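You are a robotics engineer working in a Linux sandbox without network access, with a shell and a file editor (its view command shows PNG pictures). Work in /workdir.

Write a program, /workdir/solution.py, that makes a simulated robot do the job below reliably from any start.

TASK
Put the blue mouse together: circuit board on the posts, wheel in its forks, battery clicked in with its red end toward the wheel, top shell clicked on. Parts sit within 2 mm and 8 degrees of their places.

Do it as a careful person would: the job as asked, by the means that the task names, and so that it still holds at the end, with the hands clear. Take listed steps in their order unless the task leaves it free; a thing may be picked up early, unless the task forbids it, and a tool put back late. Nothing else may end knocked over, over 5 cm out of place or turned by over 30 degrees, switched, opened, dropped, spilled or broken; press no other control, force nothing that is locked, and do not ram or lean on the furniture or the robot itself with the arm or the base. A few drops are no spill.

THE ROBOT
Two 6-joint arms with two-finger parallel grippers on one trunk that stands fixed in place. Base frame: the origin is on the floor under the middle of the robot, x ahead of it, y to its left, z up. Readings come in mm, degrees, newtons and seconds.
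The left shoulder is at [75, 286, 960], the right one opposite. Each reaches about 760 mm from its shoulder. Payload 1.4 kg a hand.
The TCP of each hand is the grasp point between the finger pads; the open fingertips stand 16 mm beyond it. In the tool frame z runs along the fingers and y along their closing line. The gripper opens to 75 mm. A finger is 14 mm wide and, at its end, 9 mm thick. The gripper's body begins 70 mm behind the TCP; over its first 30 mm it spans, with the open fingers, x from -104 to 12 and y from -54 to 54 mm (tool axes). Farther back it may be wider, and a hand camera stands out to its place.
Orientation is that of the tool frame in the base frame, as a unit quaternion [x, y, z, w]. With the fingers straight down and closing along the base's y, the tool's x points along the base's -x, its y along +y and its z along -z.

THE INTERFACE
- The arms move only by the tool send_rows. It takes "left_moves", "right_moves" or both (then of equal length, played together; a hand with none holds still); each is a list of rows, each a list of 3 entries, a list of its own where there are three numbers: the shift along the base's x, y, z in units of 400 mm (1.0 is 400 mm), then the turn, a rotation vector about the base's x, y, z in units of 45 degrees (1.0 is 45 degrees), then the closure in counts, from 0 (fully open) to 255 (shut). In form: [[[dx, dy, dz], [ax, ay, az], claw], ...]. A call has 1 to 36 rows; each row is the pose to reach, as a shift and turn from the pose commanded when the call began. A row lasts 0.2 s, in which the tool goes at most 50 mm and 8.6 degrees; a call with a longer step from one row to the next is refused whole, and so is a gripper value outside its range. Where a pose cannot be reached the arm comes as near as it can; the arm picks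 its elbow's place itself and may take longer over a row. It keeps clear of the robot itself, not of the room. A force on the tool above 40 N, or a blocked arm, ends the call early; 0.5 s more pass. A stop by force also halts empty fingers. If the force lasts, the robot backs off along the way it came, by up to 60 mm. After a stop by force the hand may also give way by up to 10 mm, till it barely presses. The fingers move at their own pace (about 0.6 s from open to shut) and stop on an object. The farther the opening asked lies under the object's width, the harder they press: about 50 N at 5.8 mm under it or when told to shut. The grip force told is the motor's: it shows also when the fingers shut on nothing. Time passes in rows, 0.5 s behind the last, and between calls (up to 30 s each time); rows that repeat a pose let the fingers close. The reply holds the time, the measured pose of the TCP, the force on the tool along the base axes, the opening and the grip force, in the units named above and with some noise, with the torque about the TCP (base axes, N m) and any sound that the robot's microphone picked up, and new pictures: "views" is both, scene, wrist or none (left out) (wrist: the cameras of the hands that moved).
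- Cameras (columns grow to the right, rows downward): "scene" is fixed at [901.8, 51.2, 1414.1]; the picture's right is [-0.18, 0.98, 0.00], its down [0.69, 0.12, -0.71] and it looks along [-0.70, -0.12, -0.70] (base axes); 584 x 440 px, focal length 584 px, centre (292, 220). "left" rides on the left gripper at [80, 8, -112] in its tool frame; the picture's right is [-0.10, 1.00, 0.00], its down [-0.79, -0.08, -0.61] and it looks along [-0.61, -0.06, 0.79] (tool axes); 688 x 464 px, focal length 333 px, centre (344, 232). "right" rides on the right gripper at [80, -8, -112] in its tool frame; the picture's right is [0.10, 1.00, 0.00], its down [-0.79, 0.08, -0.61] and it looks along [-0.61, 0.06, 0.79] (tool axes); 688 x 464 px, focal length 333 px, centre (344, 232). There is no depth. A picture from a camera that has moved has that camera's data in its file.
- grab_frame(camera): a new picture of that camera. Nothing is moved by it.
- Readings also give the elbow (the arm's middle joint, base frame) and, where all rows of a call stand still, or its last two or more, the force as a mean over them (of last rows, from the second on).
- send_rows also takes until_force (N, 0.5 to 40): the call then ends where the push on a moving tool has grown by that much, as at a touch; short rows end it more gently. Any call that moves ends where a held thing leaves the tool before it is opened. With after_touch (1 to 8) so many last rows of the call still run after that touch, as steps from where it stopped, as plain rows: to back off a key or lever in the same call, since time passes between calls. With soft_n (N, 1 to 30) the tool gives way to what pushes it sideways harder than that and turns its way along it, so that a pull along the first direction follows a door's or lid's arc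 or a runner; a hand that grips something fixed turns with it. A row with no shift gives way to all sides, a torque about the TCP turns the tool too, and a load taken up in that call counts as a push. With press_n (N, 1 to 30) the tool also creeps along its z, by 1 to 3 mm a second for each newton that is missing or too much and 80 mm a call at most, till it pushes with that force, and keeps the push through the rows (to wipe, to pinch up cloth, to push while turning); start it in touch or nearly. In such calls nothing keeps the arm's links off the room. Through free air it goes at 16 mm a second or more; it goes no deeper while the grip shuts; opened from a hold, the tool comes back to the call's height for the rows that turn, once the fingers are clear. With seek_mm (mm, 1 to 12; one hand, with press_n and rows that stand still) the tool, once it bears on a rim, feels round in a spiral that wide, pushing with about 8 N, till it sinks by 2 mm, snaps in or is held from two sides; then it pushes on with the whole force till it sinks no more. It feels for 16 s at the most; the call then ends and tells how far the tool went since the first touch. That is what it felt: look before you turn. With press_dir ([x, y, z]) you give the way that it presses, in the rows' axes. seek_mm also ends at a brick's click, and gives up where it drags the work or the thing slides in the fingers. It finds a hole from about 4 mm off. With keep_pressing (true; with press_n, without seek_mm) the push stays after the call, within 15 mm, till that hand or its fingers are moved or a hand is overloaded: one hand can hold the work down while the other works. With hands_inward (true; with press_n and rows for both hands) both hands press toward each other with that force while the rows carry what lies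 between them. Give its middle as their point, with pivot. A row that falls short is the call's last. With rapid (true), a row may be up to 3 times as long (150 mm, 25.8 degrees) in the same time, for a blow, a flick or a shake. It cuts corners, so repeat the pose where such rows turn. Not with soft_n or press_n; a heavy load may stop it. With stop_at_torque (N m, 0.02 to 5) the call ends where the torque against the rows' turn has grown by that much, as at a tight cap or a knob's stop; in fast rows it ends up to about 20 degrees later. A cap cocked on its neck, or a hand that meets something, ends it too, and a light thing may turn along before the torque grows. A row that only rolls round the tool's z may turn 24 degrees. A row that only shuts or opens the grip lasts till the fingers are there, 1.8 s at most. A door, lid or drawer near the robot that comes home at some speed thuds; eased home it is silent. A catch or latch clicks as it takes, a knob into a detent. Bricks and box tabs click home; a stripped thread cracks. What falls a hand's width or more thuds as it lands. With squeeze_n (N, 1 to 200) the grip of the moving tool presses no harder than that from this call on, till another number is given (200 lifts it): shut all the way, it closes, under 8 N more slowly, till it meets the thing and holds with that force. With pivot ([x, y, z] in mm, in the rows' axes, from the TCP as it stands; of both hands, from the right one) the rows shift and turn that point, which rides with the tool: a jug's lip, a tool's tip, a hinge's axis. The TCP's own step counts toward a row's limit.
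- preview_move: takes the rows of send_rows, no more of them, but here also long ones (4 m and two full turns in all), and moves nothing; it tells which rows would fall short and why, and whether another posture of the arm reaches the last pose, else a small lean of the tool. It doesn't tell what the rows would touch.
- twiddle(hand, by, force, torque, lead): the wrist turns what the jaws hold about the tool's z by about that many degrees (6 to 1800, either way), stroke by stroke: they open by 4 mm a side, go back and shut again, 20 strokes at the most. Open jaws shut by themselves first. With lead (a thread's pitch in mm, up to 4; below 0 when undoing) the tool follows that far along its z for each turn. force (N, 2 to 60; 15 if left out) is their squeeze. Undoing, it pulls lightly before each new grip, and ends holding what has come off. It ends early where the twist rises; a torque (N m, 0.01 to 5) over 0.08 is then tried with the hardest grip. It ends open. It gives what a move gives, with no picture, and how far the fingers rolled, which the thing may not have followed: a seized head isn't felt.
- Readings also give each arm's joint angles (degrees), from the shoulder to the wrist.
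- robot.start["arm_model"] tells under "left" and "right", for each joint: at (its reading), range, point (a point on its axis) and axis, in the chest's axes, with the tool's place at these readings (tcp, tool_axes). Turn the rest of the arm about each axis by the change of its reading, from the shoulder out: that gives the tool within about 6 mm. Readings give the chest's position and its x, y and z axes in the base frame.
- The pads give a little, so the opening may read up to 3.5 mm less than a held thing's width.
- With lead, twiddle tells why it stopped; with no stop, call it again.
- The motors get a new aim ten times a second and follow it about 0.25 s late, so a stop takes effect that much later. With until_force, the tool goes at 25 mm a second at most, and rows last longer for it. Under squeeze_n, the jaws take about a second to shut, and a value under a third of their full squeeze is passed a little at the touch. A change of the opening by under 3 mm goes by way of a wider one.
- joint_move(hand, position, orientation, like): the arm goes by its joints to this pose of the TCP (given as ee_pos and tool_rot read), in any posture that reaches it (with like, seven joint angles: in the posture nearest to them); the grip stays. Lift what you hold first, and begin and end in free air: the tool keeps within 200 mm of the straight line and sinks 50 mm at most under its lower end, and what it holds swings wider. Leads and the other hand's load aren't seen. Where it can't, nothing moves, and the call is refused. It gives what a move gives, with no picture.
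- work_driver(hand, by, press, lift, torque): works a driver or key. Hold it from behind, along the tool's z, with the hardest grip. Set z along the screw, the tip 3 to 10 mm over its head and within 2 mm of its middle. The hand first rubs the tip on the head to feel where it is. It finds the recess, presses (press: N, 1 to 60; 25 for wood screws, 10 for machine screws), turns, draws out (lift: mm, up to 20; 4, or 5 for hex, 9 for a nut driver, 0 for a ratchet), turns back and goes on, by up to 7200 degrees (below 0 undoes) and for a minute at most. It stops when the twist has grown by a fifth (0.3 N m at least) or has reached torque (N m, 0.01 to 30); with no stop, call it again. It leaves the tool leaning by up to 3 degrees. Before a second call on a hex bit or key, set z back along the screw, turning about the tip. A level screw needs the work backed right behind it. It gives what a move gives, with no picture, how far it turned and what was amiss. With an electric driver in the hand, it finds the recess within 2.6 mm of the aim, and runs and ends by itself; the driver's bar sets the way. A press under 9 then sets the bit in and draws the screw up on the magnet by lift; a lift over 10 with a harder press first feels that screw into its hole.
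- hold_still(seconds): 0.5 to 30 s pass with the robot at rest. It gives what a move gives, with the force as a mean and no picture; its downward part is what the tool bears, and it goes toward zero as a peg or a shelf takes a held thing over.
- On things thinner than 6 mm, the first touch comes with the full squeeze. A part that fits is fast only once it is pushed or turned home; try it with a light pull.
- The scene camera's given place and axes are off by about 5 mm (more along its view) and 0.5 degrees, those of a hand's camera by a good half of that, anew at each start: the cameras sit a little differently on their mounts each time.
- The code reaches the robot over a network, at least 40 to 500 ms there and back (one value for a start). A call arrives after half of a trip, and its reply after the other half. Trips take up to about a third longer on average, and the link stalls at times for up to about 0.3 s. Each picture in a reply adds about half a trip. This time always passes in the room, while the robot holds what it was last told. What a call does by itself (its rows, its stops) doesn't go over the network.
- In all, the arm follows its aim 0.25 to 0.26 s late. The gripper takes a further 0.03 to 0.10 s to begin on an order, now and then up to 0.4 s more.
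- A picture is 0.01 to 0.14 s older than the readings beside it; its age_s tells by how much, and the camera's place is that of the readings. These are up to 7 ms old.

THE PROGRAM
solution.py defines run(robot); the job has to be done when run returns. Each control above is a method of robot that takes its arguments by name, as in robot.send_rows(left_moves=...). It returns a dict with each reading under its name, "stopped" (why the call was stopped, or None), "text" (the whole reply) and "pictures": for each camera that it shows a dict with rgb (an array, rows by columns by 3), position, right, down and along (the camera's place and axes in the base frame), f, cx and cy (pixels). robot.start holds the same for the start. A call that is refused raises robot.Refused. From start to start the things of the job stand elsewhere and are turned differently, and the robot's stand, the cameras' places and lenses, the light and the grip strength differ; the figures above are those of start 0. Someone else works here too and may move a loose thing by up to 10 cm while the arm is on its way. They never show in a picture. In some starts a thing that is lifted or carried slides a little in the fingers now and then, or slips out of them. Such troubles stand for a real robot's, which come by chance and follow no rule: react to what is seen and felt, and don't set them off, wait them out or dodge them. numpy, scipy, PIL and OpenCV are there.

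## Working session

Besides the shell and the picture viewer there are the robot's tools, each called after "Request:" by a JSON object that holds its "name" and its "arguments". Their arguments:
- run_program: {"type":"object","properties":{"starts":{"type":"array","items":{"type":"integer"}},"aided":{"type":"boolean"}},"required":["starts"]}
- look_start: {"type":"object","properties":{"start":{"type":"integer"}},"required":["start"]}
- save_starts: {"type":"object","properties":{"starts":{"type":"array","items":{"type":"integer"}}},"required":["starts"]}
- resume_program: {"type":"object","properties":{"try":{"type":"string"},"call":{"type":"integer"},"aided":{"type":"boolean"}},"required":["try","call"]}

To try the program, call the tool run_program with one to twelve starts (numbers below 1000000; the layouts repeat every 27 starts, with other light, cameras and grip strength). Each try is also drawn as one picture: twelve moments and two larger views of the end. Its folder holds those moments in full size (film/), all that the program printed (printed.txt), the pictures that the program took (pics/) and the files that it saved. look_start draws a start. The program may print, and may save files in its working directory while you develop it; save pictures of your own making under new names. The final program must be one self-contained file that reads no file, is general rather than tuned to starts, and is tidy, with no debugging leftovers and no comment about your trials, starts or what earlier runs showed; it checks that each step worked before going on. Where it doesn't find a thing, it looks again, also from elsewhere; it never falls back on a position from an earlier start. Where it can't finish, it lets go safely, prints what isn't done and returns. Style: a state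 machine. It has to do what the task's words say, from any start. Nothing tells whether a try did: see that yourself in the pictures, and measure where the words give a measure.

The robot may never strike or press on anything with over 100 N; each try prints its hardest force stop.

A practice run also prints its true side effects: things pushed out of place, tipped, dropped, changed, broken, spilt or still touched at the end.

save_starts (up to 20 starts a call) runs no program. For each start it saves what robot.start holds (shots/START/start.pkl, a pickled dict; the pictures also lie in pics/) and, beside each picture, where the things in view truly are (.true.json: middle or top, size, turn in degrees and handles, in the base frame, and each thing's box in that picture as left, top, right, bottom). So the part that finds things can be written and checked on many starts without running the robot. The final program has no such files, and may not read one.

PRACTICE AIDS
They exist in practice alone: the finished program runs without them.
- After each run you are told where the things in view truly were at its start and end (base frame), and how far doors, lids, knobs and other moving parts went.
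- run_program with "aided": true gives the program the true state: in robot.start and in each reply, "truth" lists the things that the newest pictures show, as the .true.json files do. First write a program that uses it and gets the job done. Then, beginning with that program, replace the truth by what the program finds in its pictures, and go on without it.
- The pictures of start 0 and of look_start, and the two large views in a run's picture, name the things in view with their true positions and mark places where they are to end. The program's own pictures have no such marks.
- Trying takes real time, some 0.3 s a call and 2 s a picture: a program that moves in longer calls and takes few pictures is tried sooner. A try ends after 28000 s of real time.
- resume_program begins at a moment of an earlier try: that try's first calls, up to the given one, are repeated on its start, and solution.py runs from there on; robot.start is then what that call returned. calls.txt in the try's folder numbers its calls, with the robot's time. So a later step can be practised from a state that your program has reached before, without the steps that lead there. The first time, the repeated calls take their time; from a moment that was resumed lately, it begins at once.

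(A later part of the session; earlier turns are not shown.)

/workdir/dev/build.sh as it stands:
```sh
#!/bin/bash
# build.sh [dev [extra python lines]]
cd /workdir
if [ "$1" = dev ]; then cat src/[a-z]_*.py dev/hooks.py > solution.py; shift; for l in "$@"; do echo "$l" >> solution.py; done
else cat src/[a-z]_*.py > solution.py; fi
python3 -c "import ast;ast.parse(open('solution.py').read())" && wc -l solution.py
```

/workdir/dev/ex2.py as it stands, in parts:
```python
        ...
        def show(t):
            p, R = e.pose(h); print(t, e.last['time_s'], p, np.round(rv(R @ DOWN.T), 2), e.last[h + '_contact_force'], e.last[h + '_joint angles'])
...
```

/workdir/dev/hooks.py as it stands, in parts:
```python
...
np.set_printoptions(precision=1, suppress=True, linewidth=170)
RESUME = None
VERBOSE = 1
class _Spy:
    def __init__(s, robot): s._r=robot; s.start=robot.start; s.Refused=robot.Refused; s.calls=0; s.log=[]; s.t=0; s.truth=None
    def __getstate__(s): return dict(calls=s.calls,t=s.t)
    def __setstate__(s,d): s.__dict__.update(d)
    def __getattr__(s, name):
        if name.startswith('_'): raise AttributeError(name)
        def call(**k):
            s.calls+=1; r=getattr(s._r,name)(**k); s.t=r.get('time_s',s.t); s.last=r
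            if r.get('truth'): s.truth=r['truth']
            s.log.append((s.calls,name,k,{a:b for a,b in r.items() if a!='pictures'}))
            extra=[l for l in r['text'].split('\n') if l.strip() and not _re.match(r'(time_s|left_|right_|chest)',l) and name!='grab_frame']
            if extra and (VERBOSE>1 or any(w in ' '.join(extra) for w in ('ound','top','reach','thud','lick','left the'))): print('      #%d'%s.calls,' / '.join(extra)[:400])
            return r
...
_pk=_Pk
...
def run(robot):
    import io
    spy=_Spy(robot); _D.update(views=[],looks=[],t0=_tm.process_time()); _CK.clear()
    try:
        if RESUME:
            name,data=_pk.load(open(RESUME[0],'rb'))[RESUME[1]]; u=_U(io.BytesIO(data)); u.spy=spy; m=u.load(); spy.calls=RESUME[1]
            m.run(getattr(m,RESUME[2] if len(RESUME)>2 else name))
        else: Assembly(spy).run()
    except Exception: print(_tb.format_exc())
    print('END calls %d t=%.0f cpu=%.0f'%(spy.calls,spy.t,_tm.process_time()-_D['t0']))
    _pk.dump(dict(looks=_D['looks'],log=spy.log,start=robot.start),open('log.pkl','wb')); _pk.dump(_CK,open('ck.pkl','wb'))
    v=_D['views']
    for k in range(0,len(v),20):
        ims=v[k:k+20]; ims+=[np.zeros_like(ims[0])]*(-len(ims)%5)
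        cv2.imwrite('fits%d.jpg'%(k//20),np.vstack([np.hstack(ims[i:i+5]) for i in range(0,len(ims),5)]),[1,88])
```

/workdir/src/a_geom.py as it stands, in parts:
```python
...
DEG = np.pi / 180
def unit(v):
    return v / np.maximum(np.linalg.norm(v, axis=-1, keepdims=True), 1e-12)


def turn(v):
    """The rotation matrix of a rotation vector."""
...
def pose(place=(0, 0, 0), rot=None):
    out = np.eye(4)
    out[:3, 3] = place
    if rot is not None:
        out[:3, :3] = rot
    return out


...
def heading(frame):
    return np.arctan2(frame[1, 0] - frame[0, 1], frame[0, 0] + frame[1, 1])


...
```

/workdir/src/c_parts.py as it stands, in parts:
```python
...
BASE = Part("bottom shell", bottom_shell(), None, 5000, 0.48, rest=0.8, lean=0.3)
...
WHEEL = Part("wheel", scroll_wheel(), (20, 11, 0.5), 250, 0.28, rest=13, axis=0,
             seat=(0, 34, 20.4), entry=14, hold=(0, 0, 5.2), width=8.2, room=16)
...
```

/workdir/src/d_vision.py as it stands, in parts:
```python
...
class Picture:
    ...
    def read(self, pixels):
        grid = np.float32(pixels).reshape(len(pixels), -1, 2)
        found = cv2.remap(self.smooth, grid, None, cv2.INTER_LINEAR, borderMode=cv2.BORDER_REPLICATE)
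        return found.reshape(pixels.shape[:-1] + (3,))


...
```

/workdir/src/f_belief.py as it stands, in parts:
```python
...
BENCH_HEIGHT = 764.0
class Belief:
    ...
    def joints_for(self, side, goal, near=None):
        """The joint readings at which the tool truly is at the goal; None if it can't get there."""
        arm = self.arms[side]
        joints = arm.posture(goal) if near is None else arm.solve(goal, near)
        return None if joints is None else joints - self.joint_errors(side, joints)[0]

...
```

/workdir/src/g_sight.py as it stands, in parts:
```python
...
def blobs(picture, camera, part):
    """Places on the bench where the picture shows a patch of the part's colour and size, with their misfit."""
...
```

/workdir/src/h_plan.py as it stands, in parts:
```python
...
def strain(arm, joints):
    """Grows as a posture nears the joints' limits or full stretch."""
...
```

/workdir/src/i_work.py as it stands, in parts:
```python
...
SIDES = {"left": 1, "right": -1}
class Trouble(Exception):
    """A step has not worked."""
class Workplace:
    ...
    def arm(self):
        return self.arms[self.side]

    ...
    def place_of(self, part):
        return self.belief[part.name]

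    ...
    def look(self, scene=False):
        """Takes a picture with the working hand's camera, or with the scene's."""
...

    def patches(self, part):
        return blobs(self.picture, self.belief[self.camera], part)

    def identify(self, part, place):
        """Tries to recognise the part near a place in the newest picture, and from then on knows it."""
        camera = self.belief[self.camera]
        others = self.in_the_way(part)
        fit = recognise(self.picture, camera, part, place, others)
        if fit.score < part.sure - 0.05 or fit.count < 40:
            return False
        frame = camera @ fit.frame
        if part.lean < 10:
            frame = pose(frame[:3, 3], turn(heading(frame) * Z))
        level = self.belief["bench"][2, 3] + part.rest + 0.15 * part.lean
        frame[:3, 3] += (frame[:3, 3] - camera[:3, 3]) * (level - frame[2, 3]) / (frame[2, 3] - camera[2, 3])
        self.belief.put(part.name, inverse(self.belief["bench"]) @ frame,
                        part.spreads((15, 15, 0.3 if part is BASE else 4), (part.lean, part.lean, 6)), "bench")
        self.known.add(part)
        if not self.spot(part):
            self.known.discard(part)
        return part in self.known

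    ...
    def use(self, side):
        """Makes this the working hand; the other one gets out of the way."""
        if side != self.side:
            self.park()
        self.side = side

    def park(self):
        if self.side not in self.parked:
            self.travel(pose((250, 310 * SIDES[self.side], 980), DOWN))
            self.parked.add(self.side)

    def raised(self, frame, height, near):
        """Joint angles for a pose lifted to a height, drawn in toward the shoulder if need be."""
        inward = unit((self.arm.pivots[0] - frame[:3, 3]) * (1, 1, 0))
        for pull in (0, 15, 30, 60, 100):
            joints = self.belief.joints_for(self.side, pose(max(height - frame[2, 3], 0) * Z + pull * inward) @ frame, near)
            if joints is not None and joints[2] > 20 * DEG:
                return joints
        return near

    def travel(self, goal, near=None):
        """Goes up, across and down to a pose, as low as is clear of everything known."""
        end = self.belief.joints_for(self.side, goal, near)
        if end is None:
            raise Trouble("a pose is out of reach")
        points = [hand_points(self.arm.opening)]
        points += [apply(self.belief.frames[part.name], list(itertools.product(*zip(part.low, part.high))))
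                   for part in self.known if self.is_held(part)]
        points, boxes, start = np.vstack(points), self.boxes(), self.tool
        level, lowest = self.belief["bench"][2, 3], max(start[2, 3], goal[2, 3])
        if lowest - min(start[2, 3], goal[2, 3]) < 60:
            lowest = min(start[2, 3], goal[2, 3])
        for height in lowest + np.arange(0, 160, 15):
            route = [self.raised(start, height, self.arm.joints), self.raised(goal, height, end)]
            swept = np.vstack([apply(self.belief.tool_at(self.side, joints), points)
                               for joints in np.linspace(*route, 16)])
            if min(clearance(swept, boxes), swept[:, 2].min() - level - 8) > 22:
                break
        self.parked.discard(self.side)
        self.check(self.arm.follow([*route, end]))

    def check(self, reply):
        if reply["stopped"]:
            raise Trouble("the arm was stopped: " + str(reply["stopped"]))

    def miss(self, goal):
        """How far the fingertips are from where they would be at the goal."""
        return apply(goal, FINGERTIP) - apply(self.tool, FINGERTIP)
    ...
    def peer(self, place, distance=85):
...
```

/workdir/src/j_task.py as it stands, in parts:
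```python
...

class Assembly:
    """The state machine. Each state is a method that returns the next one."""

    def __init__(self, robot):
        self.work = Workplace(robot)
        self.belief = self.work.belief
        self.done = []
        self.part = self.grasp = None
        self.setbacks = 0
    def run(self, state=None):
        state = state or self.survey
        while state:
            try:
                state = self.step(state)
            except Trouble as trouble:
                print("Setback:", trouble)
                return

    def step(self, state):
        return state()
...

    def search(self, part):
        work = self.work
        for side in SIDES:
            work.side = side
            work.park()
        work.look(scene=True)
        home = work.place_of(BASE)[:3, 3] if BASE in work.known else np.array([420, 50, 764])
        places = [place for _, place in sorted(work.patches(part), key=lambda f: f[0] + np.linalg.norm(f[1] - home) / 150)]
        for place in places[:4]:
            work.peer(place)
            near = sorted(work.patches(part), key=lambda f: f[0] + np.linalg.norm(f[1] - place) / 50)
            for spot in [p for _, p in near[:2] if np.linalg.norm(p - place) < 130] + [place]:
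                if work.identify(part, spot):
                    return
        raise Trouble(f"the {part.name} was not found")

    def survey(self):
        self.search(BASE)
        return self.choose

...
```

Request:
{"name": "run_program", "arguments": {"starts": [24]}}

```text
start 24: the program ran to its end; ended at 42 s after 17 calls; force stops 0; side effects: none; picture: runs/010_start24/film.png
truly, at the start (base frame, mm): mouse circuit board middle [253.0, 133.0, 769.0], turned -29.0 degrees; orange scroll wheel middle [350.0, 53.0, 777.0], turned -45.0 degrees; mouse battery middle [425.0, -72.0, 771.0], turned -45.0 degrees; blue top shell middle [470.0, -117.0, 778.0], turned -45.0 degrees; yellow screwdriver middle [271.0, 269.0, 766.0], turned 129.0 degrees; 6 mm case screw middle [426.0, 167.0, 767.0], turned 163.0 degrees; 6 mm case screw middle [432.0, 152.0, 767.0], turned -123.0 degrees; 6 mm case screw middle [433.0, 162.0, 768.0], turned 48.0 degrees; 6 mm case screw middle [436.0, 145.0, 767.0], turned 129.0 degrees; 8 mm case screw middle [446.0, 144.0, 772.0], turned 153.0 degrees; 6 mm case screw middle [431.0, 177.0, 767.0], turned 51.0 degrees; 8 mm case screw middle [445.0, 133.0, 768.0], turned 166.0 degrees; 8 mm case screw middle [456.0, 140.0, 773.0], turned -108.0 degrees; 6 mm case screw middle [442.0, 139.0, 768.0], turned -98.0 degrees; 6 mm case screw middle [445.0, 150.0, 767.0], turned -33.0 degrees; screw tub middle [464.0, 156.0, 787.0], turned -45.0 degrees
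truly, at the end (base frame, mm): mouse circuit board middle [266.0, 210.0, 769.0], turned -24.0 degrees; orange scroll wheel middle [350.0, 53.0, 777.0], turned -45.0 degrees; mouse battery middle [425.0, -72.0, 771.0], turned -45.0 degrees; blue top shell middle [470.0, -117.0, 778.0], turned -45.0 degrees; yellow screwdriver middle [271.0, 269.0, 766.0], turned 129.0 degrees; smartphone middle [351.0, 289.0, 764.0], turned -55.0 degrees; 8 mm case screw middle [445.0, 133.0, 768.0], turned 166.0 degrees; bench drawer middle [357.0, 53.0, 661.0], slid to 0.0 (shut 0.0, open 300.0); mouse bottom shell middle [375.0, -21.0, 772.0], turned -45.0 degrees; shallow service tray middle [378.0, -25.0, 770.0], turned -45.0 degrees; screw tub middle [464.0, 156.0, 787.0], turned -45.0 degrees; 8 mm case screw middle [467.0, 150.0, 773.0], turned 155.0 degrees; 8 mm case screw middle [466.0, 165.0, 769.0], turned -70.0 degrees; 8 mm case screw middle [471.0, 156.0, 770.0], turned 142.0 degrees; 8 mm case screw middle [484.0, 160.0, 770.0], turned -50.0 degrees; 8 mm case screw middle [487.0, 167.0, 772.0], turned 159.0 degrees
truly, parts that move: bench drawer slides from 0 (shut) to 300 (open) mm: 0 at the start, 0 to 0 on the way, 0 at the end
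ok #5 right camera fingers 0.49 s1.8 d6.5 n270
      recognise bottom shell [408.3  10.3 772.4] 0.18 n443 [411.4 -15.3 746.8] 1.0s
      recognise bottom shell [377.9 -14.2 772.4] 0.67 n499 [370.3 -23.7 770.9] 0.9s
      bottom shell  ok  *0.67 s0.8 d6.7 n496 [376.1 -20.1 768.3] 0.8s
== choose   #5 t=9 cpu=4
== find circuit board  #5 t=9 cpu=4
      #6 right joints allow a turn about the tool's z of: [130.0, -120.0]
    travel #6 right [ 250. -310.  980.] miss [ 1.1  1.3 -1. ] q [ -3.  -8. 112.  78.  90.  -3.] F [0.7 0.1 0.4]
    look #7 scene camera
      #8 right joints allow a turn about the tool's z of: [120.0, -120.0]
    travel #8 right [249.4 110.6 872.3] miss [0.5 1.3 2.2] q [65. 44. 67. 60. 90.  0.] F [1.1 1.5 0.5]
    look #9 right camera fingers *0.74 s1.8 d6.3 n273
      recognise circuit board [250.4 132.3 773.2] 0.60 n355 [253.  139.7 765.4] 1.1s
      circuit board ok  *0.60 s0.7 d4.9 n355 [-199.9   -5.1   -4.5    0.8    1.3   15.8] 1.1s
== plan circuit board  #9 t=22 cpu=7
== reach circuit board  #9 t=22 cpu=7 ('left', -1, 0, 0, 0)
      #10 right joints allow a turn about the tool's z of: [130.0, -120.0]
    travel #10 right [ 250. -310.  980.] miss [2.5 0.6 1.6] q [ -3.  -8. 112.  77.  90.  -2.] F [0.5 0.6 0.9]
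      #11 left joints allow a turn about the tool's z of: [120.0, -130.0]
    grip #11 27.2 -> 27.1 0.1 F [ 0.   0.6 -0.6]
      #12 left joints allow a turn about the tool's z of: [220.0, -20.0]
    travel #12 left [255.8 140.4 840.1] miss [-1.2  1.4 -3.2] q [ 30.   5. 132.  44.  91.  90.] F [-0.2 -0.3  0.7]
    look #13 left camera fingers *0.74 s1.6 d5.7 n250
      circuit board ok  *0.68 s2.3 d11.4 n403 [-197.1    2.    -5.8    0.2    0.7   15.9] 0.7s
      #14 left joints allow a turn about the tool's z of: [200.0, -20.0]
    shift #14 asked [  1.2  -1.4 -36.8] went [  0.4   0.6 -36.6] twist 0.6 lead [-0.8 -0.6 -3.1] F [0.4 0.1 0.8] op 27.1 
      #15 left joints allow a turn about the tool's z of: [200.0, -20.0]
    shift #15 asked [ 0.7 -1.8  0. ] went [-0.6 -0.4 -2. ] twist 0.3 lead [ 0.6 -2.  -1.1] F [-0.5  0.3 -0.3] op 27.1 
      #16 left joints allow a turn about the tool's z of: [200.0, -20.0]
    shift #16 asked [ 1.3 -1.5  0. ] went [ 1.2 -1.5 -0.4] twist 0.3 lead [ 0.7 -2.  -0.8] F [-0.4  0.6  0.3] op 27.1 
    look #17 left camera fingers *0.69 s0.5 d0.3 n252
      circuit board NO  0.01 s0.5 d0.9 n455 | 0.04 s1.7 d8.7 n424 [-197.2    1.9   -5.8    0.2    0.7   15.9] 0.9s
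Setback: not seen
END calls 17 t=42 cpu=10
```

```bash
cd /workdir; python3 - <<'EOF'
p='src/j_task.py'; s=open(p).read()
a=s.index('    def search(self, part):'); b=s.index('    def survey(self):')
s=s[:a]+'''    def leads(self, part):
        """Places where the part may be: where it was, then what the scene camera and a sweep of the bench show."""
        work = self.work
        home = work.place_of(BASE)[:3, 3] if BASE in work.known else AHEAD
        if part in work.known:
            work.known.discard(part)
            yield work.place_of(part)[:3, 3]
        for side in sorted(SIDES, key=lambda side: side != work.side):
            work.use(side)
            work.park()
        work.look(scene=True)
        yield from work.patches(part, home, 150)[:3]
        for offset in ((0, 0), (-40, 190), (-40, -190), (110, 0), (-130, 0)):
            work.peer(home + (*offset, 0), 190)
            yield from work.patches(part, home, 150)[:2]

    def search(self, part):
        work, tried = self.work, []
        for lead in self.leads(part):
            if all(np.linalg.norm(lead - place) > 30 for place in tried):
                tried.append(lead)
                work.peer(lead)
                places = [place for place in work.patches(part, lead, 60) if np.linalg.norm(place - lead) < 130]
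                if any(work.identify(part, place) for place in [*places[:2], lead]):
                    return
        raise Trouble(f"the {part.name} was not found")

'''+s[b:]
s=s.replace('''                print("Setback:", trouble)
                return
''','''                print("Setback:", trouble)
                self.setbacks += 1
                state = self.find if self.setbacks < 3 and "not seen" in str(trouble) else None
''').replace('class Assembly:','AHEAD = np.array([410, 50, BENCH_HEIGHT])\n\n\nclass Assembly:')
open(p,'w').write(s)
p='src/i_work.py'; s=open(p).read()
s=s.replace('''    def patches(self, part):
        return blobs(self.picture, self.belief[self.camera], part)
''','''    def patches(self, part, near, radius):
        """Where the newest picture shows the part's colour, likeliest first."""
        found = blobs(self.picture, self.belief[self.camera], part)
        return [place for _, place in sorted(found, key=lambda blob: blob[0] + np.linalg.norm(blob[1] - near) / radius)]
''')
open(p,'w').write(s)
p='dev/hooks.py'; s=open(p).read()
s=s.replace("r'(time_s|left_|right_|chest)'","r'(time_s|left_|right_|chest|left joints allow|right joints allow)'")
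open(p,'w').write(s)
EOF
dev/build.sh dev "VERBOSE=2"
```

```text
1499 solution.py
```

Request:
{"name": "run_program", "arguments": {"starts": [24]}}

```text
start 24: the program ran to its end; ended at 191 s after 116 calls; force stops 0; side effects: none; picture: runs/011_start24/film.png
truly, at the start (base frame, mm): mouse circuit board middle [253.0, 133.0, 769.0], turned -29.0 degrees; orange scroll wheel middle [350.0, 53.0, 777.0], turned -45.0 degrees; mouse battery middle [425.0, -72.0, 771.0], turned -45.0 degrees; blue top shell middle [470.0, -117.0, 778.0], turned -45.0 degrees; yellow screwdriver middle [271.0, 269.0, 766.0], turned 129.0 degrees; 6 mm case screw middle [426.0, 167.0, 767.0], turned 163.0 degrees; 6 mm case screw middle [432.0, 152.0, 767.0], turned -123.0 degrees; 6 mm case screw middle [433.0, 162.0, 768.0], turned 48.0 degrees; 6 mm case screw middle [436.0, 145.0, 767.0], turned 129.0 degrees; 8 mm case screw middle [446.0, 144.0, 772.0], turned 153.0 degrees; 6 mm case screw middle [431.0, 177.0, 767.0], turned 51.0 degrees; 8 mm case screw middle [445.0, 133.0, 768.0], turned 166.0 degrees; 8 mm case screw middle [456.0, 140.0, 773.0], turned -108.0 degrees; 6 mm case screw middle [442.0, 139.0, 768.0], turned -98.0 degrees; 6 mm case screw middle [445.0, 150.0, 767.0], turned -33.0 degrees; screw tub middle [464.0, 156.0, 787.0], turned -45.0 degrees
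truly, at the end (base frame, mm): mouse circuit board middle [395.0, -2.0, 779.0], turned -45.0 degrees; orange scroll wheel middle [399.0, 2.0, 785.0], turned 135.0 degrees; mouse battery middle [425.0, -72.0, 771.0], turned -45.0 degrees; blue top shell middle [470.0, -116.0, 778.0], turned -45.0 degrees; mouse bottom shell middle [375.0, -22.0, 772.0], turned -46.0 degrees; shallow service tray middle [378.0, -25.0, 770.0], turned -45.0 degrees; 8 mm case screw middle [445.0, 133.0, 768.0], turned 166.0 degrees; screw tub middle [464.0, 156.0, 787.0], turned -45.0 degrees; 8 mm case screw middle [467.0, 150.0, 773.0], turned 155.0 degrees; 8 mm case screw middle [471.0, 156.0, 770.0], turned 142.0 degrees; 8 mm case screw middle [484.0, 160.0, 770.0], turned -50.0 degrees; 8 mm case screw middle [466.0, 165.0, 769.0], turned -70.0 degrees; 8 mm case screw middle [479.0, 164.0, 770.0], turned -88.0 degrees; 6 mm case screw middle [473.0, 171.0, 772.0], turned 114.0 degrees; 6 mm case screw middle [446.0, 182.0, 767.0], turned -83.0 degrees; 8 mm case screw middle [487.0, 167.0, 772.0], turned 159.0 degrees
truly, parts that move: bench drawer slides from 0 (shut) to 300 (open) mm: 0 at the start, 0 to 0 on the way, 0 at the end
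ched as far as the arm can: row 1 (row 1: the arm would meet the other arm; short by 11.0 mm and 1.0 degrees)
    shift #105 asked [  17.6   37.7 -186.3] went [0. 0. 0.] twist 20.7 lead [0. 0. 0.] F [ 0.4 -0.5  0.3] op 25.5 
    look #106 right camera fingers 0.43 s0.8 d0.4 n257
      battery       ok  *0.66 s0.5 d0.4 n84 [67.9 24.2 -4.4 -1.4 -0.2  0. ] 0.2s
      #107 right hand out of reach, approached as far as the arm can: row 1 (row 1: the arm would meet the other arm; short by 11.0 mm and 1.0 degrees)
    shift #107 asked [  17.3   37.9 -206.4] went [-0.   0.7  0.1] twist 20.7 lead [0. 0. 0.] F [ 0.4 -0.1  0.8] op 25.5 
      #108 right hand out of reach, approached as far as the arm can: row 1 (row 1: the arm would meet the other arm; short by 11.0 mm and 1.0 degrees)
    shift #108 asked [  17.4   37.2 -206.5] went [-0.1  0.   0. ] twist 20.7 lead [0. 0. 0.] F [0.  0.1 0.3] op 25.5 
      #109 right hand out of reach, approached as far as the arm can: row 1 (row 1: the arm would meet the other arm; short by 11.0 mm and 1.0 degrees)
    shift #109 asked [  17.5   37.2 -206.5] went [0. 0. 0.] twist 20.7 lead [0. 0. 0.] F [0.2 0.3 1.3] op 25.5 
    look #110 right camera fingers 0.44 s0.8 d0.4 n257
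      battery       ok  *0.66 s0.5 d0.3 n84 [67.9 24.3 -4.5 -1.3 -0.2 -0. ] 0.1s
      #111 right hand out of reach, approached as far as the arm can: row 1 (row 1: the arm would meet the other arm; short by 10.0 mm and 1.0 degrees)
    shift #111 asked [  17.6   37.7 -206.5] went [-0.   0.7  0.2] twist 20.6 lead [0. 0. 0.] F [-0.5 -0.3  0.5] op 25.5 
      #112 right hand out of reach, approached as far as the arm can: row 1 (row 1: the arm would meet the other arm; short by 10.0 mm and 1.0 degrees)
    shift #112 asked [  17.6   37.  -206.7] went [0. 0. 0.] twist 20.6 lead [0. 0. 0.] F [ 0.2 -0.5  0. ] op 25.5 
      #113 right hand out of reach, approached as far as the arm can: row 1 (row 1: the arm would meet the other arm; short by 11.0 mm and 1.0 degrees)
    shift #113 asked [  17.6   37.  -206.7] went [-0.   0.   0.1] twist 20.6 lead [0. 0. 0.] F [ 0.8 -0.3 -0.4] op 25.5 
== pick battery  #113 t=187 cpu=54
    grip #114 0.0 -> 0.0 39.7 F [ 0.2 -0.9 -0.2]
    shift #115 asked [ 0.  0. 35.] went [-0.8  2.7 33.9] twist 0.4 lead [ 0.8 -2.7  1.1] F [-1.7 -0.6 -0.2] op 0.0 
    look #116 right camera
      battery       NO  0.04 s1.7 d2.8 n84 | 0.14 s5.2 d17.4 n89 [ 86.3  24.7  29.2  -1.1   1.3 -16.1] 0.6s
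Setback: not in hand
END calls 116 t=191 cpu=55
```

```bash
cd /workdir; cat runs/011*/printed.txt | cut -c1-190
```

```text
== survey   #0 t=0 cpu=0
    travel #1 left [250. 310. 980.] miss [-1.8  0.2 -0.5] q [ -2.  -8. 112.  76.  90.  -2.] F [ 1.3 -1.8  0.2]
    travel #2 right [ 250. -310.  980.] miss [ 2.8 -0.2  0.9] q [ -2.  -9. 113.  76.  90.  -2.] F [ 1.2 -0.3 -0.3]
    look #3 scene camera
      #4 right hand out of reach, approached as far as the arm can: row 9 (row 9: joint 4 at its end (1 is at the shoulder); short by 32.0 mm and 4.0 degrees)
    travel #4 right [376.5 -15.5 873.4] miss [   6.5  134.6 -133.6] q [26. 27. 65. 87. 90. -1.] F [-0.7  0.4  0.1]
    look #5 right camera fingers 0.49 s1.8 d6.6 n271
      recognise bottom shell [368.7 -27.7 772.4] 0.67 n499 [370.1 -23.1 770.5] 1.4s
      bottom shell  ok  *0.67 s0.8 d6.4 n499 [375.8 -19.9 768.1] 0.9s
== choose   #5 t=9 cpu=4
== find circuit board  #5 t=9 cpu=4
    travel #6 right [ 250. -310.  980.] miss [2.1 1.3 0. ] q [ -3.  -8. 112.  77.  90.  -3.] F [1.1 0.9 0.4]
    look #7 scene camera
    travel #8 left [256.  129.7 874.2] miss [-1.6  2.6 -0.7] q [ 41.  12. 116.  52.  90.   0.] F [ 0.   0.  -0.1]
    look #9 left camera fingers *0.84 s1.5 d5.3 n262
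      recognise circuit board [243.6 129.9 773.2] 0.67 n371 [248.4 127.3 758.5] 1.6s
      circuit board ok  *0.67 s1.0 d12.3 n372 [-193.4  -15.7   -4.1   -2.3   -0.4   21.9] 1.4s
== plan circuit board  #9 t=19 cpu=7
== reach circuit board  #9 t=19 cpu=7 ('left', -1, 0, 0, 0)
    grip #10 27.2 -> 27.2 0.0 F [ 0.1 -1.2  0.3]
    travel #11 left [252.4 133.2 837.1] miss [ 1.4 -1.3  0.8] q [ 30.   6. 136.  39.  88.  95.] F [-0.2 -0.2  0.2]
    look #12 left camera fingers *0.79 s0.4 d0.1 n253
      circuit board ok  *0.65 s2.5 d9.7 n400 [-208.7   -7.8   -5.7   -1.1    1.2   18.8] 0.4s
    shift #13 asked [  7.    3.1 -20.2] went [  7.3   0.6 -16. ] twist 0.7 lead [ 0.5  1.7 -2.9] F [-0.1 -0.4  0.4] op 27.2 
    shift #14 asked [ 0.5  2.6 -5.8] went [ 0.7  3.1 -6.1] twist 0.0 lead [ 0.3  1.1 -2.5] F [ 0.  -0.2  0.1] op 27.2 
    look #15 left camera fingers *0.77 s0.3 d0.1 n253
      circuit board ok  *0.65 s0.8 d1.1 n463 [-207.3   -5.4   -5.9   -0.5    1.    18.5] 0.3s
    shift #16 asked [ -0.3   0.1 -17.7] went [  0.2   0.3 -17.8] twist 0.1 lead [-0.9  1.3 -2.3] F [ 0.2 -0.8  1.1] op 27.2 
    shift #17 asked [-0.5 -0.2 -1.7] went [ 0.1 -0.4 -2.5] twist 0.1 lead [-1.5  1.4 -1.6] F [-0.4 -0.3  0.6] op 27.2 
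    look #18 left camera fingers *0.65 s0.3 d0.0 n251
      circuit board ok  *0.55 s0.5 d0.6 n458 | 0.54 s0.1 d0.6 n461 [-206.8   -5.5   -5.9   -0.7    1.1   18.5] 1.2s
== pick circuit board  #18 t=37 cpu=11
    grip #19 0.0 -> 14.3 52.1 F [ 0.5 -0.5  0.4]
    shift #20 asked [ 0.  0. 35.] went [-3.3  2.5 31.6] twist 0.6 lead [ 1.4 -0.8  1.7] F [-0.3 -0.7 -0.9] op 14.3 
    look #21 left camera
      circuit board ok  *0.59 s0.4 d0.5 n409 [-209.6   -6.    26.    -0.9    1.9   18.6] 0.4s
== carry circuit board  #21 t=42 cpu=11
    travel #22 left [400.8   4.1 837.8] miss [-0.8 -0.7 -3.1] q [35. 48. 71. 60. 88. 84.] F [-1.3  0.7  0.1]
    look #23 left camera
      circuit board ok  *0.54 s0.2 d0.1 n410 | 0.55 s0.0 d0.1 n406 [ 0.5  1.5 47.8 -0.  -0.2  0.2] 1.9s
      bottom shell  ok  *0.72 s1.9 d13.3 n620 [373.4 -15.4 764.8] 1.5s
== align circuit board  #23 t=46 cpu=15
    shift #24 asked [ -5.3   8.5 -14.5] went [ -8.2   8.7 -19.6] twist 1.1 lead [ 1.7 -0.6  2.5] F [ 1.7 -1.   0.6] op 14.3 
    shift #25 asked [ 2.6 -0.2  4.5] went [ 1.9 -0.2  3.3] twist 0.2 lead [ 2.4 -0.7  3.7] F [-0.3  0.4 -0.2] op 14.3 
    look #26 left camera
      circuit board ok  *0.44 s0.3 d0.1 n411 | 0.45 s0.0 d0.2 n407 [-0.1 -1.1 21.6  0.1  0.6 -0.6] 1.8s
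      bottom shell  ok  *0.69 s2.7 d1.9 n674 [374.3 -14.6 765.5] 0.8s
    shift #27 asked [ 1.8  1.8 -7.8] went [ 5.1  1.7 -0.3] twist 0.8 lead [-1.   0.1 -3.8] F [-0.7 -0.4  0.2] op 14.3 
    shift #28 asked [-2.7  0.2 -7.5] went [-1.7  0.1 -8. ] twist 0.1 lead [-2.1  0.2 -3.4] F [0.2 0.1 0.6] op 14.3 
    shift #29 asked [-1.2  0.1  0. ] went [-1.9  0.8 -2.6] twist 0.3 lead [-1.4 -0.5 -0.9] F [ 0.7 -0.5  0.5] op 14.3 
    shift #30 asked [ 0.5 -0.6  0. ] went [-0.2 -0.1  0. ] twist 0.1 lead [-0.7 -0.9 -0.9] F [-0.4 -0.4 -1. ] op 14.3 
    look #31 left camera
      circuit board ok  *0.44 s0.1 d0.1 n410 | 0.44 s0.1 d0.1 n413 [-0.4 -0.1 10.3  0.3  0.1 -0.6] 1.8s
      bottom shell  ok  *0.71 s1.9 d1.0 n720 [374.4 -15.2 765.6] 0.8s
    shift #32 asked [-0.3 -0.7  0. ] went [-0.5 -0.3 -0. ] twist 0.1 lead [-0.8 -0.8 -0.9] F [-1.7  1.5 -0.1] op 14.3 
== insert circuit board  #32 t=65 cpu=21
    shift #33 asked [ 0.1 -0.3 -2.5] went [ 0.1  0.1 -1.1] twist 0.0 lead [-0.8 -1.2 -2.3] F [-1.1  1.4 -0.4] op 14.3 
    shift #34 asked [ 0.1 -0.3 -2.5] went [ 0.2 -0.7 -2.9] twist 0.1 lead [-0.9 -0.8 -1.9] F [-1.5  0.5  0.2] op 14.3 
    shift #35 asked [-0.   0.1 -2.5] went [ 1.2 -0.8 -0.7] twist 0.4 lead [-2.1  0.  -3.8] F [-0.2 -0.1  0. ] op 14.3 
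    look #36 left camera
      circuit board ok  *0.44 s0.1 d0.0 n407 | 0.45 s0.0 d0.1 n413 [ 2.1  0.2  5.4  0.4 -0.3 -0.5] 2.1s
      bottom shell  ok  *0.73 s3.0 d1.0 n756 | 0.73 s0.4 d1.0 n758 [375.8 -14.9 764.6] 2.7s
    shift #37 asked [-0.9  0.3 -2.5] went [-1.6  1.1 -3. ] twist 0.2 lead [-1.8 -0.3 -3. ] F [-0.3 -0.1  0. ] op 14.3 
    shift #38 asked [ 0.1 -0.3 -2.5] went [ 0.1 -0.2 -1.6] twist 0.1 lead [-1.8 -0.4 -3.9] F [ 0.4 -0.2  0.8] op 14.3 
    shift #39 asked [ 0.  -0.2 -2.5] went [-0.1 -0.2 -1.3] twist 0.0 lead [-1.6 -0.4 -5.1] F [-0.5  2.1  1.6] op 14.3 
    look #40 left camera
      circuit board ok  *0.49 s0.2 d0.1 n383 | 0.50 s0.1 d0.3 n377 [ 0.2  0.  -0.7  0.4 -0.3 -0.4] 2.0s
      bottom shell  ok  *0.73 s2.1 d0.6 n783 [376.  -15.  764.1] 0.9s
    look #41 left camera
      circuit board ok  *0.47 s0.2 d0.1 n397 | 0.47 s0.1 d0.3 n400 [ 0.   0.4 -0.4  0.4 -0.3 -0.2] 1.6s
      bottom shell  ok  *0.72 s1.3 d0.2 n779 [376.2 -15.1 764. ] 0.8s
== release circuit board  #41 t=78 cpu=32
    grip #42 23.2 -> 23.3 0.0 F [-0.2  1.1  1.2]
    shift #43 asked [ 0.  0. 30.] went [-2.   0.4 20.3] twist 0.5 lead [-0.1 -1.1  4.9] F [ 0.4 -0.1 -0.7] op 23.3 
== inspect circuit board  #43 t=87 cpu=32
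    look #44 left camera fingers *0.64 s0.6 d0.3 n246
      bottom shell  ok  *0.72 s1.3 d0.5 n731 [376.2 -15.1 764.1] 0.8s
      circuit board ok  *0.51 s0.6 d0.8 n457 | 0.51 s0.2 d0.9 n456 [-0.4 -0.2 -0.1 -0.4  0.  -0.4] 2.0s
== choose circuit board  #44 t=87 cpu=35
== find wheel  #44 t=87 cpu=35
      #45 left hand out of reach, approached as far as the arm can: row 5 (row 5: joint 4 at its end (1 is at the shoulder); short by 23.0 mm and 0.0 degrees)
    travel #45 left [250. 310. 980.] miss [-151.5  301.2   26. ] q [35. 46. 46. 88. 88. 85.] F [ 0.6  1.  -0.4]
    look #46 scene camera
      #47 right hand out of reach, approached as far as the arm can: row 11 (row 11: the arm would meet the other arm; short by 19.0 mm and 2.0 degrees)
    travel #47 right [330.   48.6 876.1] miss [ -32.5  162.  -123. ] q [32. 24. 69. 82. 91. -2.] F [-0.1 -6.5 -1.2]
    look #48 right camera fingers *0.51 s1.8 d6.2 n272
      recognise wheel [350.2  65.7 777. ] 0.46 n60 [352.1  66.3 774.2] 0.5s
      wheel         ok  *0.43 s0.3 d1.0 n62 [ -73.9    4.    -8.5   -0.6    0.1 -179.9] 0.3s
== plan wheel  #48 t=95 cpu=37
== reach wheel  #48 t=95 cpu=37 ('left', -1, 0, 0, 0)
    travel #49 right [ 250. -310.  980.] miss [  0.7 -15.9   1.3] q [ -0. -10. 114.  76.  88.   0.] F [ 1.5 -0.2 -0.1]
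    grip #50 24.2 -> 24.0 0.0 F [ 1.6 -0.4  0.7]
    travel #52 left [353.6  66.1 842.1] miss [ 0.3 -0.3 -7.2] q [ 45.  28.  99.  53.  88. -85.] F [ 0.7 -1.4  0.4]
    shift #53 asked [ 0.3 -0.3 -6.5] went [-0.5 -0.7 -6.5] twist 0.2 lead [ 1.1  0.  -7.2] F [ 0.4  0.6 -0.2] op 24.0 
    look #54 left camera fingers *0.83 s0.8 d0.4 n253
      wheel         ok  *0.41 s1.1 d4.4 n95 | 0.43 s0.8 d4.9 n106 [ -73.1    1.6   -7.    -0.9    0.1 -179.3] 0.6s
    shift #55 asked [ -1.4  -3.8 -22.3] went [ -1.4  -4.1 -23. ] twist 0.2 lead [ 0.5 -0.8 -6.1] F [0.4 0.3 0.3] op 24.0 
    look #56 left camera fingers *0.82 s0.7 d0.3 n252
      wheel         ok  *0.40 s1.5 d1.0 n110 | 0.42 s0.5 d2.8 n109 [ -73.     0.9   -6.4   -1.7    0.2 -179.4] 0.6s
    shift #57 asked [ -1.3  -1.5 -18.3] went [ -1.7  -3.3 -18.5] twist 0.2 lead [ 0.3 -0.4 -5.2] F [-1.9  2.6  0.7] op 24.0 
    shift #58 asked [ 0.2  1.5 -1.6] went [-0.2  0.7 -1.5] twist 0.0 lead [ 0.7  0.3 -5.4] F [ 0.2 -0.4 -0.5] op 24.0 
    shift #59 asked [0.4 0.8 0. ] went [-0.1 -0.   0. ] twist 0.0 lead [ 1.2  1.2 -5.4] F [-0.1  0.1  0.6] op 24.0 
    look #60 left camera fingers *0.76 s0.5 d0.2 n252
      wheel         ok  *0.38 s0.8 d1.1 n121 | 0.38 s0.5 d2.7 n121 [ -73.     0.6   -6.8   -1.7    0.2 -179.4] 0.7s
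== pick wheel  #60 t=118 cpu=40
    grip #61 0.0 -> 5.3 51.5 F [-1.  -0.2 -0.4]
    shift #62 asked [ 0.  0. 35.] went [-2.7  2.3 29.8] twist 0.8 lead [ 3.5 -1.7 -0.1] F [-0.5 -0.4 -0.1] op 5.3 
    look #63 left camera
      wheel         ok  *0.64 s0.9 d1.1 n64 [-77.1   0.4  21.9   3.1  -0.3 179.9] 0.3s
== carry wheel  #63 t=123 cpu=41
    travel #65 left [397.8   6.8 852.1] miss [ 0.5  1.6 -5. ] q [35. 45. 70. 65. 88. 85.] F [ 0.2 -0.5  0. ]
    look #66 left camera
      wheel         ok  *0.62 s0.4 d0.4 n66 [ 1.5 -2.4 49.5  0.1 -1.  -0.5] 0.2s
      bottom shell  ok  *0.73 s1.2 d2.4 n610 [375.3 -14.8 764.2] 0.6s
== align wheel  #66 t=130 cpu=42
    shift #67 asked [  1.8   3.8 -17.1] went [ -0.1   5.3 -15.2] twist 0.5 lead [ 2.3  0.5 -6.9] F [-0.3 -0.2  1.3] op 5.3 
    shift #68 asked [ 1.9 -1.  -3.5] went [ 0.1  0.5 -4.9] twist 0.5 lead [ 4.  -0.8 -5.5] F [-1.8  0.5 -0.1] op 5.3 
    shift #69 asked [ 1.8 -1.4  0. ] went [ 3.7 -2.6 -0.4] twist 0.4 lead [ 2.1  0.3 -5.2] F [-1.4  0.8 -1. ] op 5.3 
    shift #70 asked [-1.6  0.9  0. ] went [ 0.1  0.5 -0.2] twist 0.1 lead [ 0.4  0.7 -5. ] F [ 0.5 -1.   0.6] op 5.3 
    look #71 left camera
      wheel         ok  *0.65 s0.4 d0.1 n67 [ 2.3  1.2 28.1 -0.1 -0.9 -0.2] 0.2s
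      bottom shell  ok  *0.75 s0.9 d0.5 n632 [375.3 -14.7 764.4] 0.8s
    shift #72 asked [-2.2  1.  -8.1] went [-4.9  3.  -9.9] twist 0.5 lead [ 2.6 -1.  -2.8] F [ 1.  -0.6  0.5] op 5.3 
    shift #73 asked [ 2.2 -1.7  0. ] went [ 2.8 -1.9  2.2] twist 0.4 lead [ 2.1 -0.9 -5. ] F [-1.9  1.2 -0.6] op 5.3 
    look #74 left camera
      wheel         ok  *0.65 s0.4 d0.2 n68 [ 1.   0.3 20.1 -0.1 -1.  -0.2] 0.2s
      bottom shell  ok  *0.75 s0.8 d0.4 n651 [375.2 -14.7 764.4] 0.7s
    shift #75 asked [-0.9  0.2  0. ] went [-0.3  0.5  0. ] twist 0.1 lead [ 1.1 -0.7 -5.1] F [-1.4  1.1  0. ] op 5.3 
    shift #76 asked [-0.6 -0.3  0. ] went [-0.4 -0.5  0. ] twist 0.1 lead [ 0.8 -0.4 -5.1] F [-1.6 -0.1  0. ] op 5.3 
== insert wheel  #76 t=144 cpu=44
    shift #77 asked [-0.2  0.1 -2.5] went [ 0.1 -0.6 -0.8] twist 0.2 lead [ 0.6  0.2 -6.9] F [-0.1 -0.1  0.6] op 5.3 
    shift #78 asked [-0.3  0.5 -2.5] went [-1.6  1.5 -2.8] twist 0.3 lead [ 1.8 -0.7 -6.6] F [ 0.9 -0.7  1. ] op 5.3 
    shift #79 asked [ 0.7 -0.4 -2.5] went [ 0.2 -0.1 -2.4] twist 0.0 lead [ 2.2 -1.1 -6.7] F [-0.4  0.1  0. ] op 5.3 
    look #80 left camera
      wheel         ok  *0.61 s0.4 d0.2 n67 [-0.3 -0.3 13.9 -0.1 -0.9 -0.1] 0.2s
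      bottom shell  ok  *0.74 s1.8 d0.7 n676 [375.1 -14.9 764.3] 0.9s
    shift #81 asked [ 0.1 -0.3 -2.5] went [ 0.8 -0.3 -2.4] twist 0.2 lead [ 1.3 -0.5 -6.6] F [ 0.2  0.7 -0.1] op 5.3 
    shift #82 asked [-0.3 -0.1 -2.5] went [-0.1 -0.2 -1.1] twist 0.1 lead [ 1.  -0.5 -8.1] F [1.3 0.8 0.5] op 5.3 
    shift #83 asked [-0.3 -0.  -2.5] went [ 0.3  0.1 -2.1] twist 0.2 lead [ 0.4 -0.6 -8.5] F [ 0.1 -0.2  0.7] op 5.3 
    look #84 left camera
      wheel         ok  *0.59 s0.4 d0.1 n68 [ 1.1  0.7  7.9  0.  -1.3 -0. ] 0.2s
      bottom shell  ok  *0.73 s0.6 d0.1 n697 [375.2 -14.9 764.4] 0.8s
    shift #85 asked [-0.7  0.2 -2.5] went [-1.6  0.3 -3.5] twist 0.1 lead [ 0.9 -0.5 -7.3] F [ 0.4 -1.1 -0.2] op 5.3 
    shift #86 asked [ 0.3 -0.  -2.5] went [-0.9  0.9 -3. ] twist 0.5 lead [ 2.  -1.3 -6.7] F [-1.1  1.2  0.5] op 5.3 
    shift #87 asked [ 0.8 -0.6 -2.5] went [ 0.6 -1.2 -2.3] twist 0.1 lead [ 2.2 -0.7 -6.9] F [-0.9  2.1  0.7] op 5.3 
    look #88 left camera
      wheel         ok  *0.59 s0.4 d0.2 n63 [ 0.2 -0.6 -1.3 -0.  -0.9  0. ] 0.2s
      bottom shell  ok  *0.74 s2.4 d0.9 n736 [374.9 -15.2 764.3] 0.7s
    look #89 left camera
      wheel         ok  *0.58 s0.3 d0.1 n61 [ 0.2  0.1 -1.3  0.  -0.9  0.2] 0.2s
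      bottom shell  ok  *0.73 s0.9 d0.2 n740 [375.  -15.2 764.3] 0.9s
== release wheel  #89 t=159 cpu=49
    grip #90 16.2 -> 16.8 0.0 F [-0.6 -0.2  0.5]
    shift #91 asked [ 0.  0. 30.] went [-0.3  0.4 24. ] twist 0.6 lead [ 2.1 -0.4 -0.9] F [ 4.4 -2.9 -1.5] op 16.8 
== inspect wheel  #91 t=165 cpu=50
    look #92 left camera fingers *0.70 s0.7 d0.3 n250
      bottom shell  ok  *0.75 s0.9 d0.8 n673 [374.9 -15.2 764.3] 0.6s
      wheel         ok  *0.66 s0.3 d0.5 n120 [ 0.2  0.4 -1.8  0.  -0.5  0.4] 0.2s
== choose wheel  #92 t=165 cpu=51
== find battery  #92 t=165 cpu=51
      #93 left hand out of reach, approached as far as the arm can: row 5 (row 5: joint 4 at its end (1 is at the shoulder); short by 27.0 mm and 0.0 degrees)
    travel #93 left [250. 310. 980.] miss [-148.5  304.    27.8] q [35. 46. 46. 88. 88. 85.] F [ 0.3 -1.4 -1.3]
    look #94 scene camera
      #95 right hand out of reach, approached as far as the arm can: row 10 (row 10: the arm would meet the other arm; short by 19.0 mm and 2.0 degrees)
    travel #95 right [414.7 -66.7 870.1] miss [  10.2   42.8 -117.1] q [28. 29. 65. 77. 89.  2.] F [-2.2 -3.8 -1.3]
    look #96 right camera fingers 0.36 s0.5 d0.2 n273
      recognise battery [436.1 -49.8 771. ] 0.66 n83 [424.3 -61.8 766. ] 0.5s
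      battery       ok  *0.66 s0.9 d3.5 n83 [67.9 23.8 -4.2 -1.3 -0.2  0. ] 0.3s
== plan battery  #96 t=171 cpu=52
== reach battery  #96 t=171 cpu=52 ('right', -1, 0, 0, 0)
    grip #97 25.9 -> 25.5 0.0 F [-0.1  0.   0. ]
      #98 right hand out of reach, approached as far as the arm can: row 1 (row 1: the arm would meet the other arm; short by 6.0 mm and 1.0 degrees)
    travel #98 right [423.5 -62.8 826.5] miss [  16.9   39.1 -161.1] q [28. 29. 65. 76. 88.  1.] F [-0.4  0.1  0.5]
      #99 right hand out of reach, approached as far as the arm can: row 1 (row 1: the arm would meet the other arm; short by 11.0 mm and 1.0 degrees)
    shift #99 asked [  16.9   39.1 -161.1] went [-0.1  0.  -0.1] twist 20.6 lead [0. 0. 0.] F [1.2 0.3 0.1] op 25.5 
      #100 right hand out of reach, approached as far as the arm can: row 1 (row 1: the arm would meet the other arm; short by 11.0 mm and 1.0 degrees)
    shift #100 asked [  17.    39.1 -161. ] went [-0.   0.1 -0. ] twist 20.7 lead [0. 0. 0.] F [-0.5 -1.1 -0.3] op 25.5 
      #101 right hand out of reach, approached as far as the arm can: row 1 (row 1: the arm would meet the other arm; short by 11.0 mm and 1.0 degrees)
    shift #101 asked [  17.   39. -161.] went [0. 0. 0.] twist 20.7 lead [0. 0. 0.] F [0.1 0.  0. ] op 25.5 
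    look #102 right camera fingers 0.45 s0.8 d0.3 n257
      battery       ok  *0.67 s1.7 d0.9 n84 [67.9 24.1 -4.2 -1.4 -0.2  0. ] 0.1s
      #103 right hand out of reach, approached as far as the arm can: row 1 (row 1: the arm would meet the other arm; short by 11.0 mm and 1.0 degrees)
    shift #103 asked [  17.5   38.6 -186.2] went [0.  0.8 0.1] twist 20.7 lead [0. 0. 0.] F [-0.6  0.   0.3] op 25.5 
      #104 right hand out of reach, approached as far as the arm can: row 1 (row 1: the arm would meet the other arm; short by 11.0 mm and 1.0 degrees)
    shift #104 asked [  17.5   37.8 -186.3] went [-0.1  0.1  0. ] twist 20.7 lead [0. 0. 0.] F [ 0.8 -0.6  0.4] op 25.5 
      #105 right hand out of reach, approached as far as the arm can: row 1 (row 1: the arm would meet the other arm; short by 11.0 mm and 1.0 degrees)
    shift #105 asked [  17.6   37.7 -186.3] went [0. 0. 0.] twist 20.7 lead [0. 0. 0.] F [ 0.4 -0.5  0.3] op 25.5 
    look #106 right camera fingers 0.43 s0.8 d0.4 n257
      battery       ok  *0.66 s0.5 d0.4 n84 [67.9 24.2 -4.4 -1.4 -0.2  0. ] 0.2s
      #107 right hand out of reach, approached as far as the arm can: row 1 (row 1: the arm would meet the other arm; short by 11.0 mm and 1.0 degrees)
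    shift #107 asked [  17.3   37.9 -206.4] went [-0.   0.7  0.1] twist 20.7 lead [0. 0. 0.] F [ 0.4 -0.1  0.8] op 25.5 
      #108 right hand out of reach, approached as far as the arm can: row 1 (row 1: the arm would meet the other arm; short by 11.0 mm and 1.0 degrees)
    shift #108 asked [  17.4   37.2 -206.5] went [-0.1  0.   0. ] twist 20.7 lead [0. 0. 0.] F [0.  0.1 0.3] op 25.5 
      #109 right hand out of reach, approached as far as the arm can: row 1 (row 1: the arm would meet the other arm; short by 11.0 mm and 1.0 degrees)
    shift #109 asked [  17.5   37.2 -206.5] went [0. 0. 0.] twist 20.7 lead [0. 0. 0.] F [0.2 0.3 1.3] op 25.5 
    look #110 right camera fingers 0.44 s0.8 d0.4 n257
      battery       ok  *0.66 s0.5 d0.3 n84 [67.9 24.3 -4.5 -1.3 -0.2 -0. ] 0.1s
      #111 right hand out of reach, approached as far as the arm can: row 1 (row 1: the arm would meet the other arm; short by 10.0 mm and 1.0 degrees)
    shift #111 asked [  17.6   37.7 -206.5] went [-0.   0.7  0.2] twist 20.6 lead [0. 0. 0.] F [-0.5 -0.3  0.5] op 25.5 
      #112 right hand out of reach, approached as far as the arm can: row 1 (row 1: the arm would meet the other arm; short by 10.0 mm and 1.0 degrees)
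    shift #112 asked [  17.6   37.  -206.7] went [0. 0. 0.] twist 20.6 lead [0. 0. 0.] F [ 0.2 -0.5  0. ] op 25.5 
      #113 right hand out of reach, approached as far as the arm can: row 1 (row 1: the arm would meet the other arm; short by 11.0 mm and 1.0 degrees)
    shift #113 asked [  17.6   37.  -206.7] went [-0.   0.   0.1] twist 20.6 lead [0. 0. 0.] F [ 0.8 -0.3 -0.4] op 25.5 
== pick battery  #113 t=187 cpu=54
    grip #114 0.0 -> 0.0 39.7 F [ 0.2 -0.9 -0.2]
    shift #115 asked [ 0.  0. 35.] went [-0.8  2.7 33.9] twist 0.4 lead [ 0.8 -2.7  1.1] F [-1.7 -0.6 -0.2] op 0.0 
    look #116 right camera
      battery       NO  0.04 s1.7 d2.8 n84 | 0.14 s5.2 d17.4 n89 [ 86.3  24.7  29.2  -1.1   1.3 -16.1] 0.6s
Setback: not in hand
END calls 116 t=191 cpu=55
```

```bash
cd /workdir; python3 - <<'EOF'
p='src/i_work.py'; s=open(p).read()
s=s.replace('''            if joints is not None and joints[2] > 20 * DEG:
                return joints
''','''            if np.isfinite(strain(self.arm, joints)):
                return joints
''')
s=s.replace('''        """Joint angles for a pose lifted to a height, drawn in toward the shoulder if need be."""
        inward = unit((self.arm.pivots[0] - frame[:3, 3]) * (1, 1, 0))
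        for pull in (0, 15, 30, 60, 100):
            joints = self.belief.joints_for(self.side, pose(max(height - frame[2, 3], 0) * Z + pull * inward) @ frame, near)
''','''        """Joint angles for a pose lifted to a height, with the fingers swung outward if need be."""
        place = frame[:3, 3] + max(height - frame[2, 3], 0) * Z
        sideways = unit(np.cross(place - self.arm.pivots[0], Z))
        for swing in np.arange(0, 31, 5) * DEG:
            joints = self.belief.joints_for(self.side, pose(place, turn(swing * sideways) @ frame[:3, :3]), near)
''')
s=s.replace('''        level, lowest = self.belief["bench"][2, 3], max(start[2, 3], goal[2, 3])
        if lowest - min(start[2, 3], goal[2, 3]) < 60:
            lowest = min(start[2, 3], goal[2, 3])
        for height in lowest + np.arange(0, 160, 15):
''','''        level = self.belief["bench"][2, 3]
        lowest = level + 130 if max(start[2, 3], goal[2, 3]) > level + 180 else min(start[2, 3], goal[2, 3])
        for height in np.arange(lowest, max(lowest, level + 200) + 1, 15):
''')
s=s.replace('''            raise Trouble("the arm was stopped: " + str(reply["stopped"]))
''','''            raise Trouble("the arm was stopped: " + str(reply["stopped"]))
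        if "out of reach" in reply["text"]:
            raise Trouble("the arm fell short of a pose")
''')
s=s.replace('''        if part.lean < 10:
            frame = pose(frame[:3, 3], turn(heading(frame) * Z))
''','''        if part is WHEEL and frame[:3, 0] @ self.place_of(BASE)[:3, 0] < 0:
            frame = frame @ pose(rot=turn(np.pi * Z))
        if part.lean < 10:
            frame = pose(frame[:3, 3], turn(heading(frame) * Z))
''')
open(p,'w').write(s)
p='dev/hooks.py'; s=open(p).read()
s=s.replace("RESUME = None\n","""RESUME = None
import builtins as _bi
_OUT=[]
def print(*a):
    t=' '.join(map(str,a)); _OUT.append(t)
    if not t.startswith(('  ','==')): _bi.print(t[:1500])
""")
s=s.replace("    _pk.dump(dict(looks=","    open('detail.txt','w').write('\\n'.join(_OUT)+'\\n'); _OUT.clear()\n    _pk.dump(dict(looks=")
open(p,'w').write(s)
EOF
dev/build.sh dev "VERBOSE=2" "RESUME=('/workdir/runs/011_start24/ck.pkl',92)"; sed -n 90,94p runs/011*/calls.txt | cut -c1-150
```

```text
1510 solution.py
90 163.0 s send_rows
91 164.6 s send_rows
92 164.7 s grab_frame
93 167.6 s send_rows
94 167.7 s grab_frame
```

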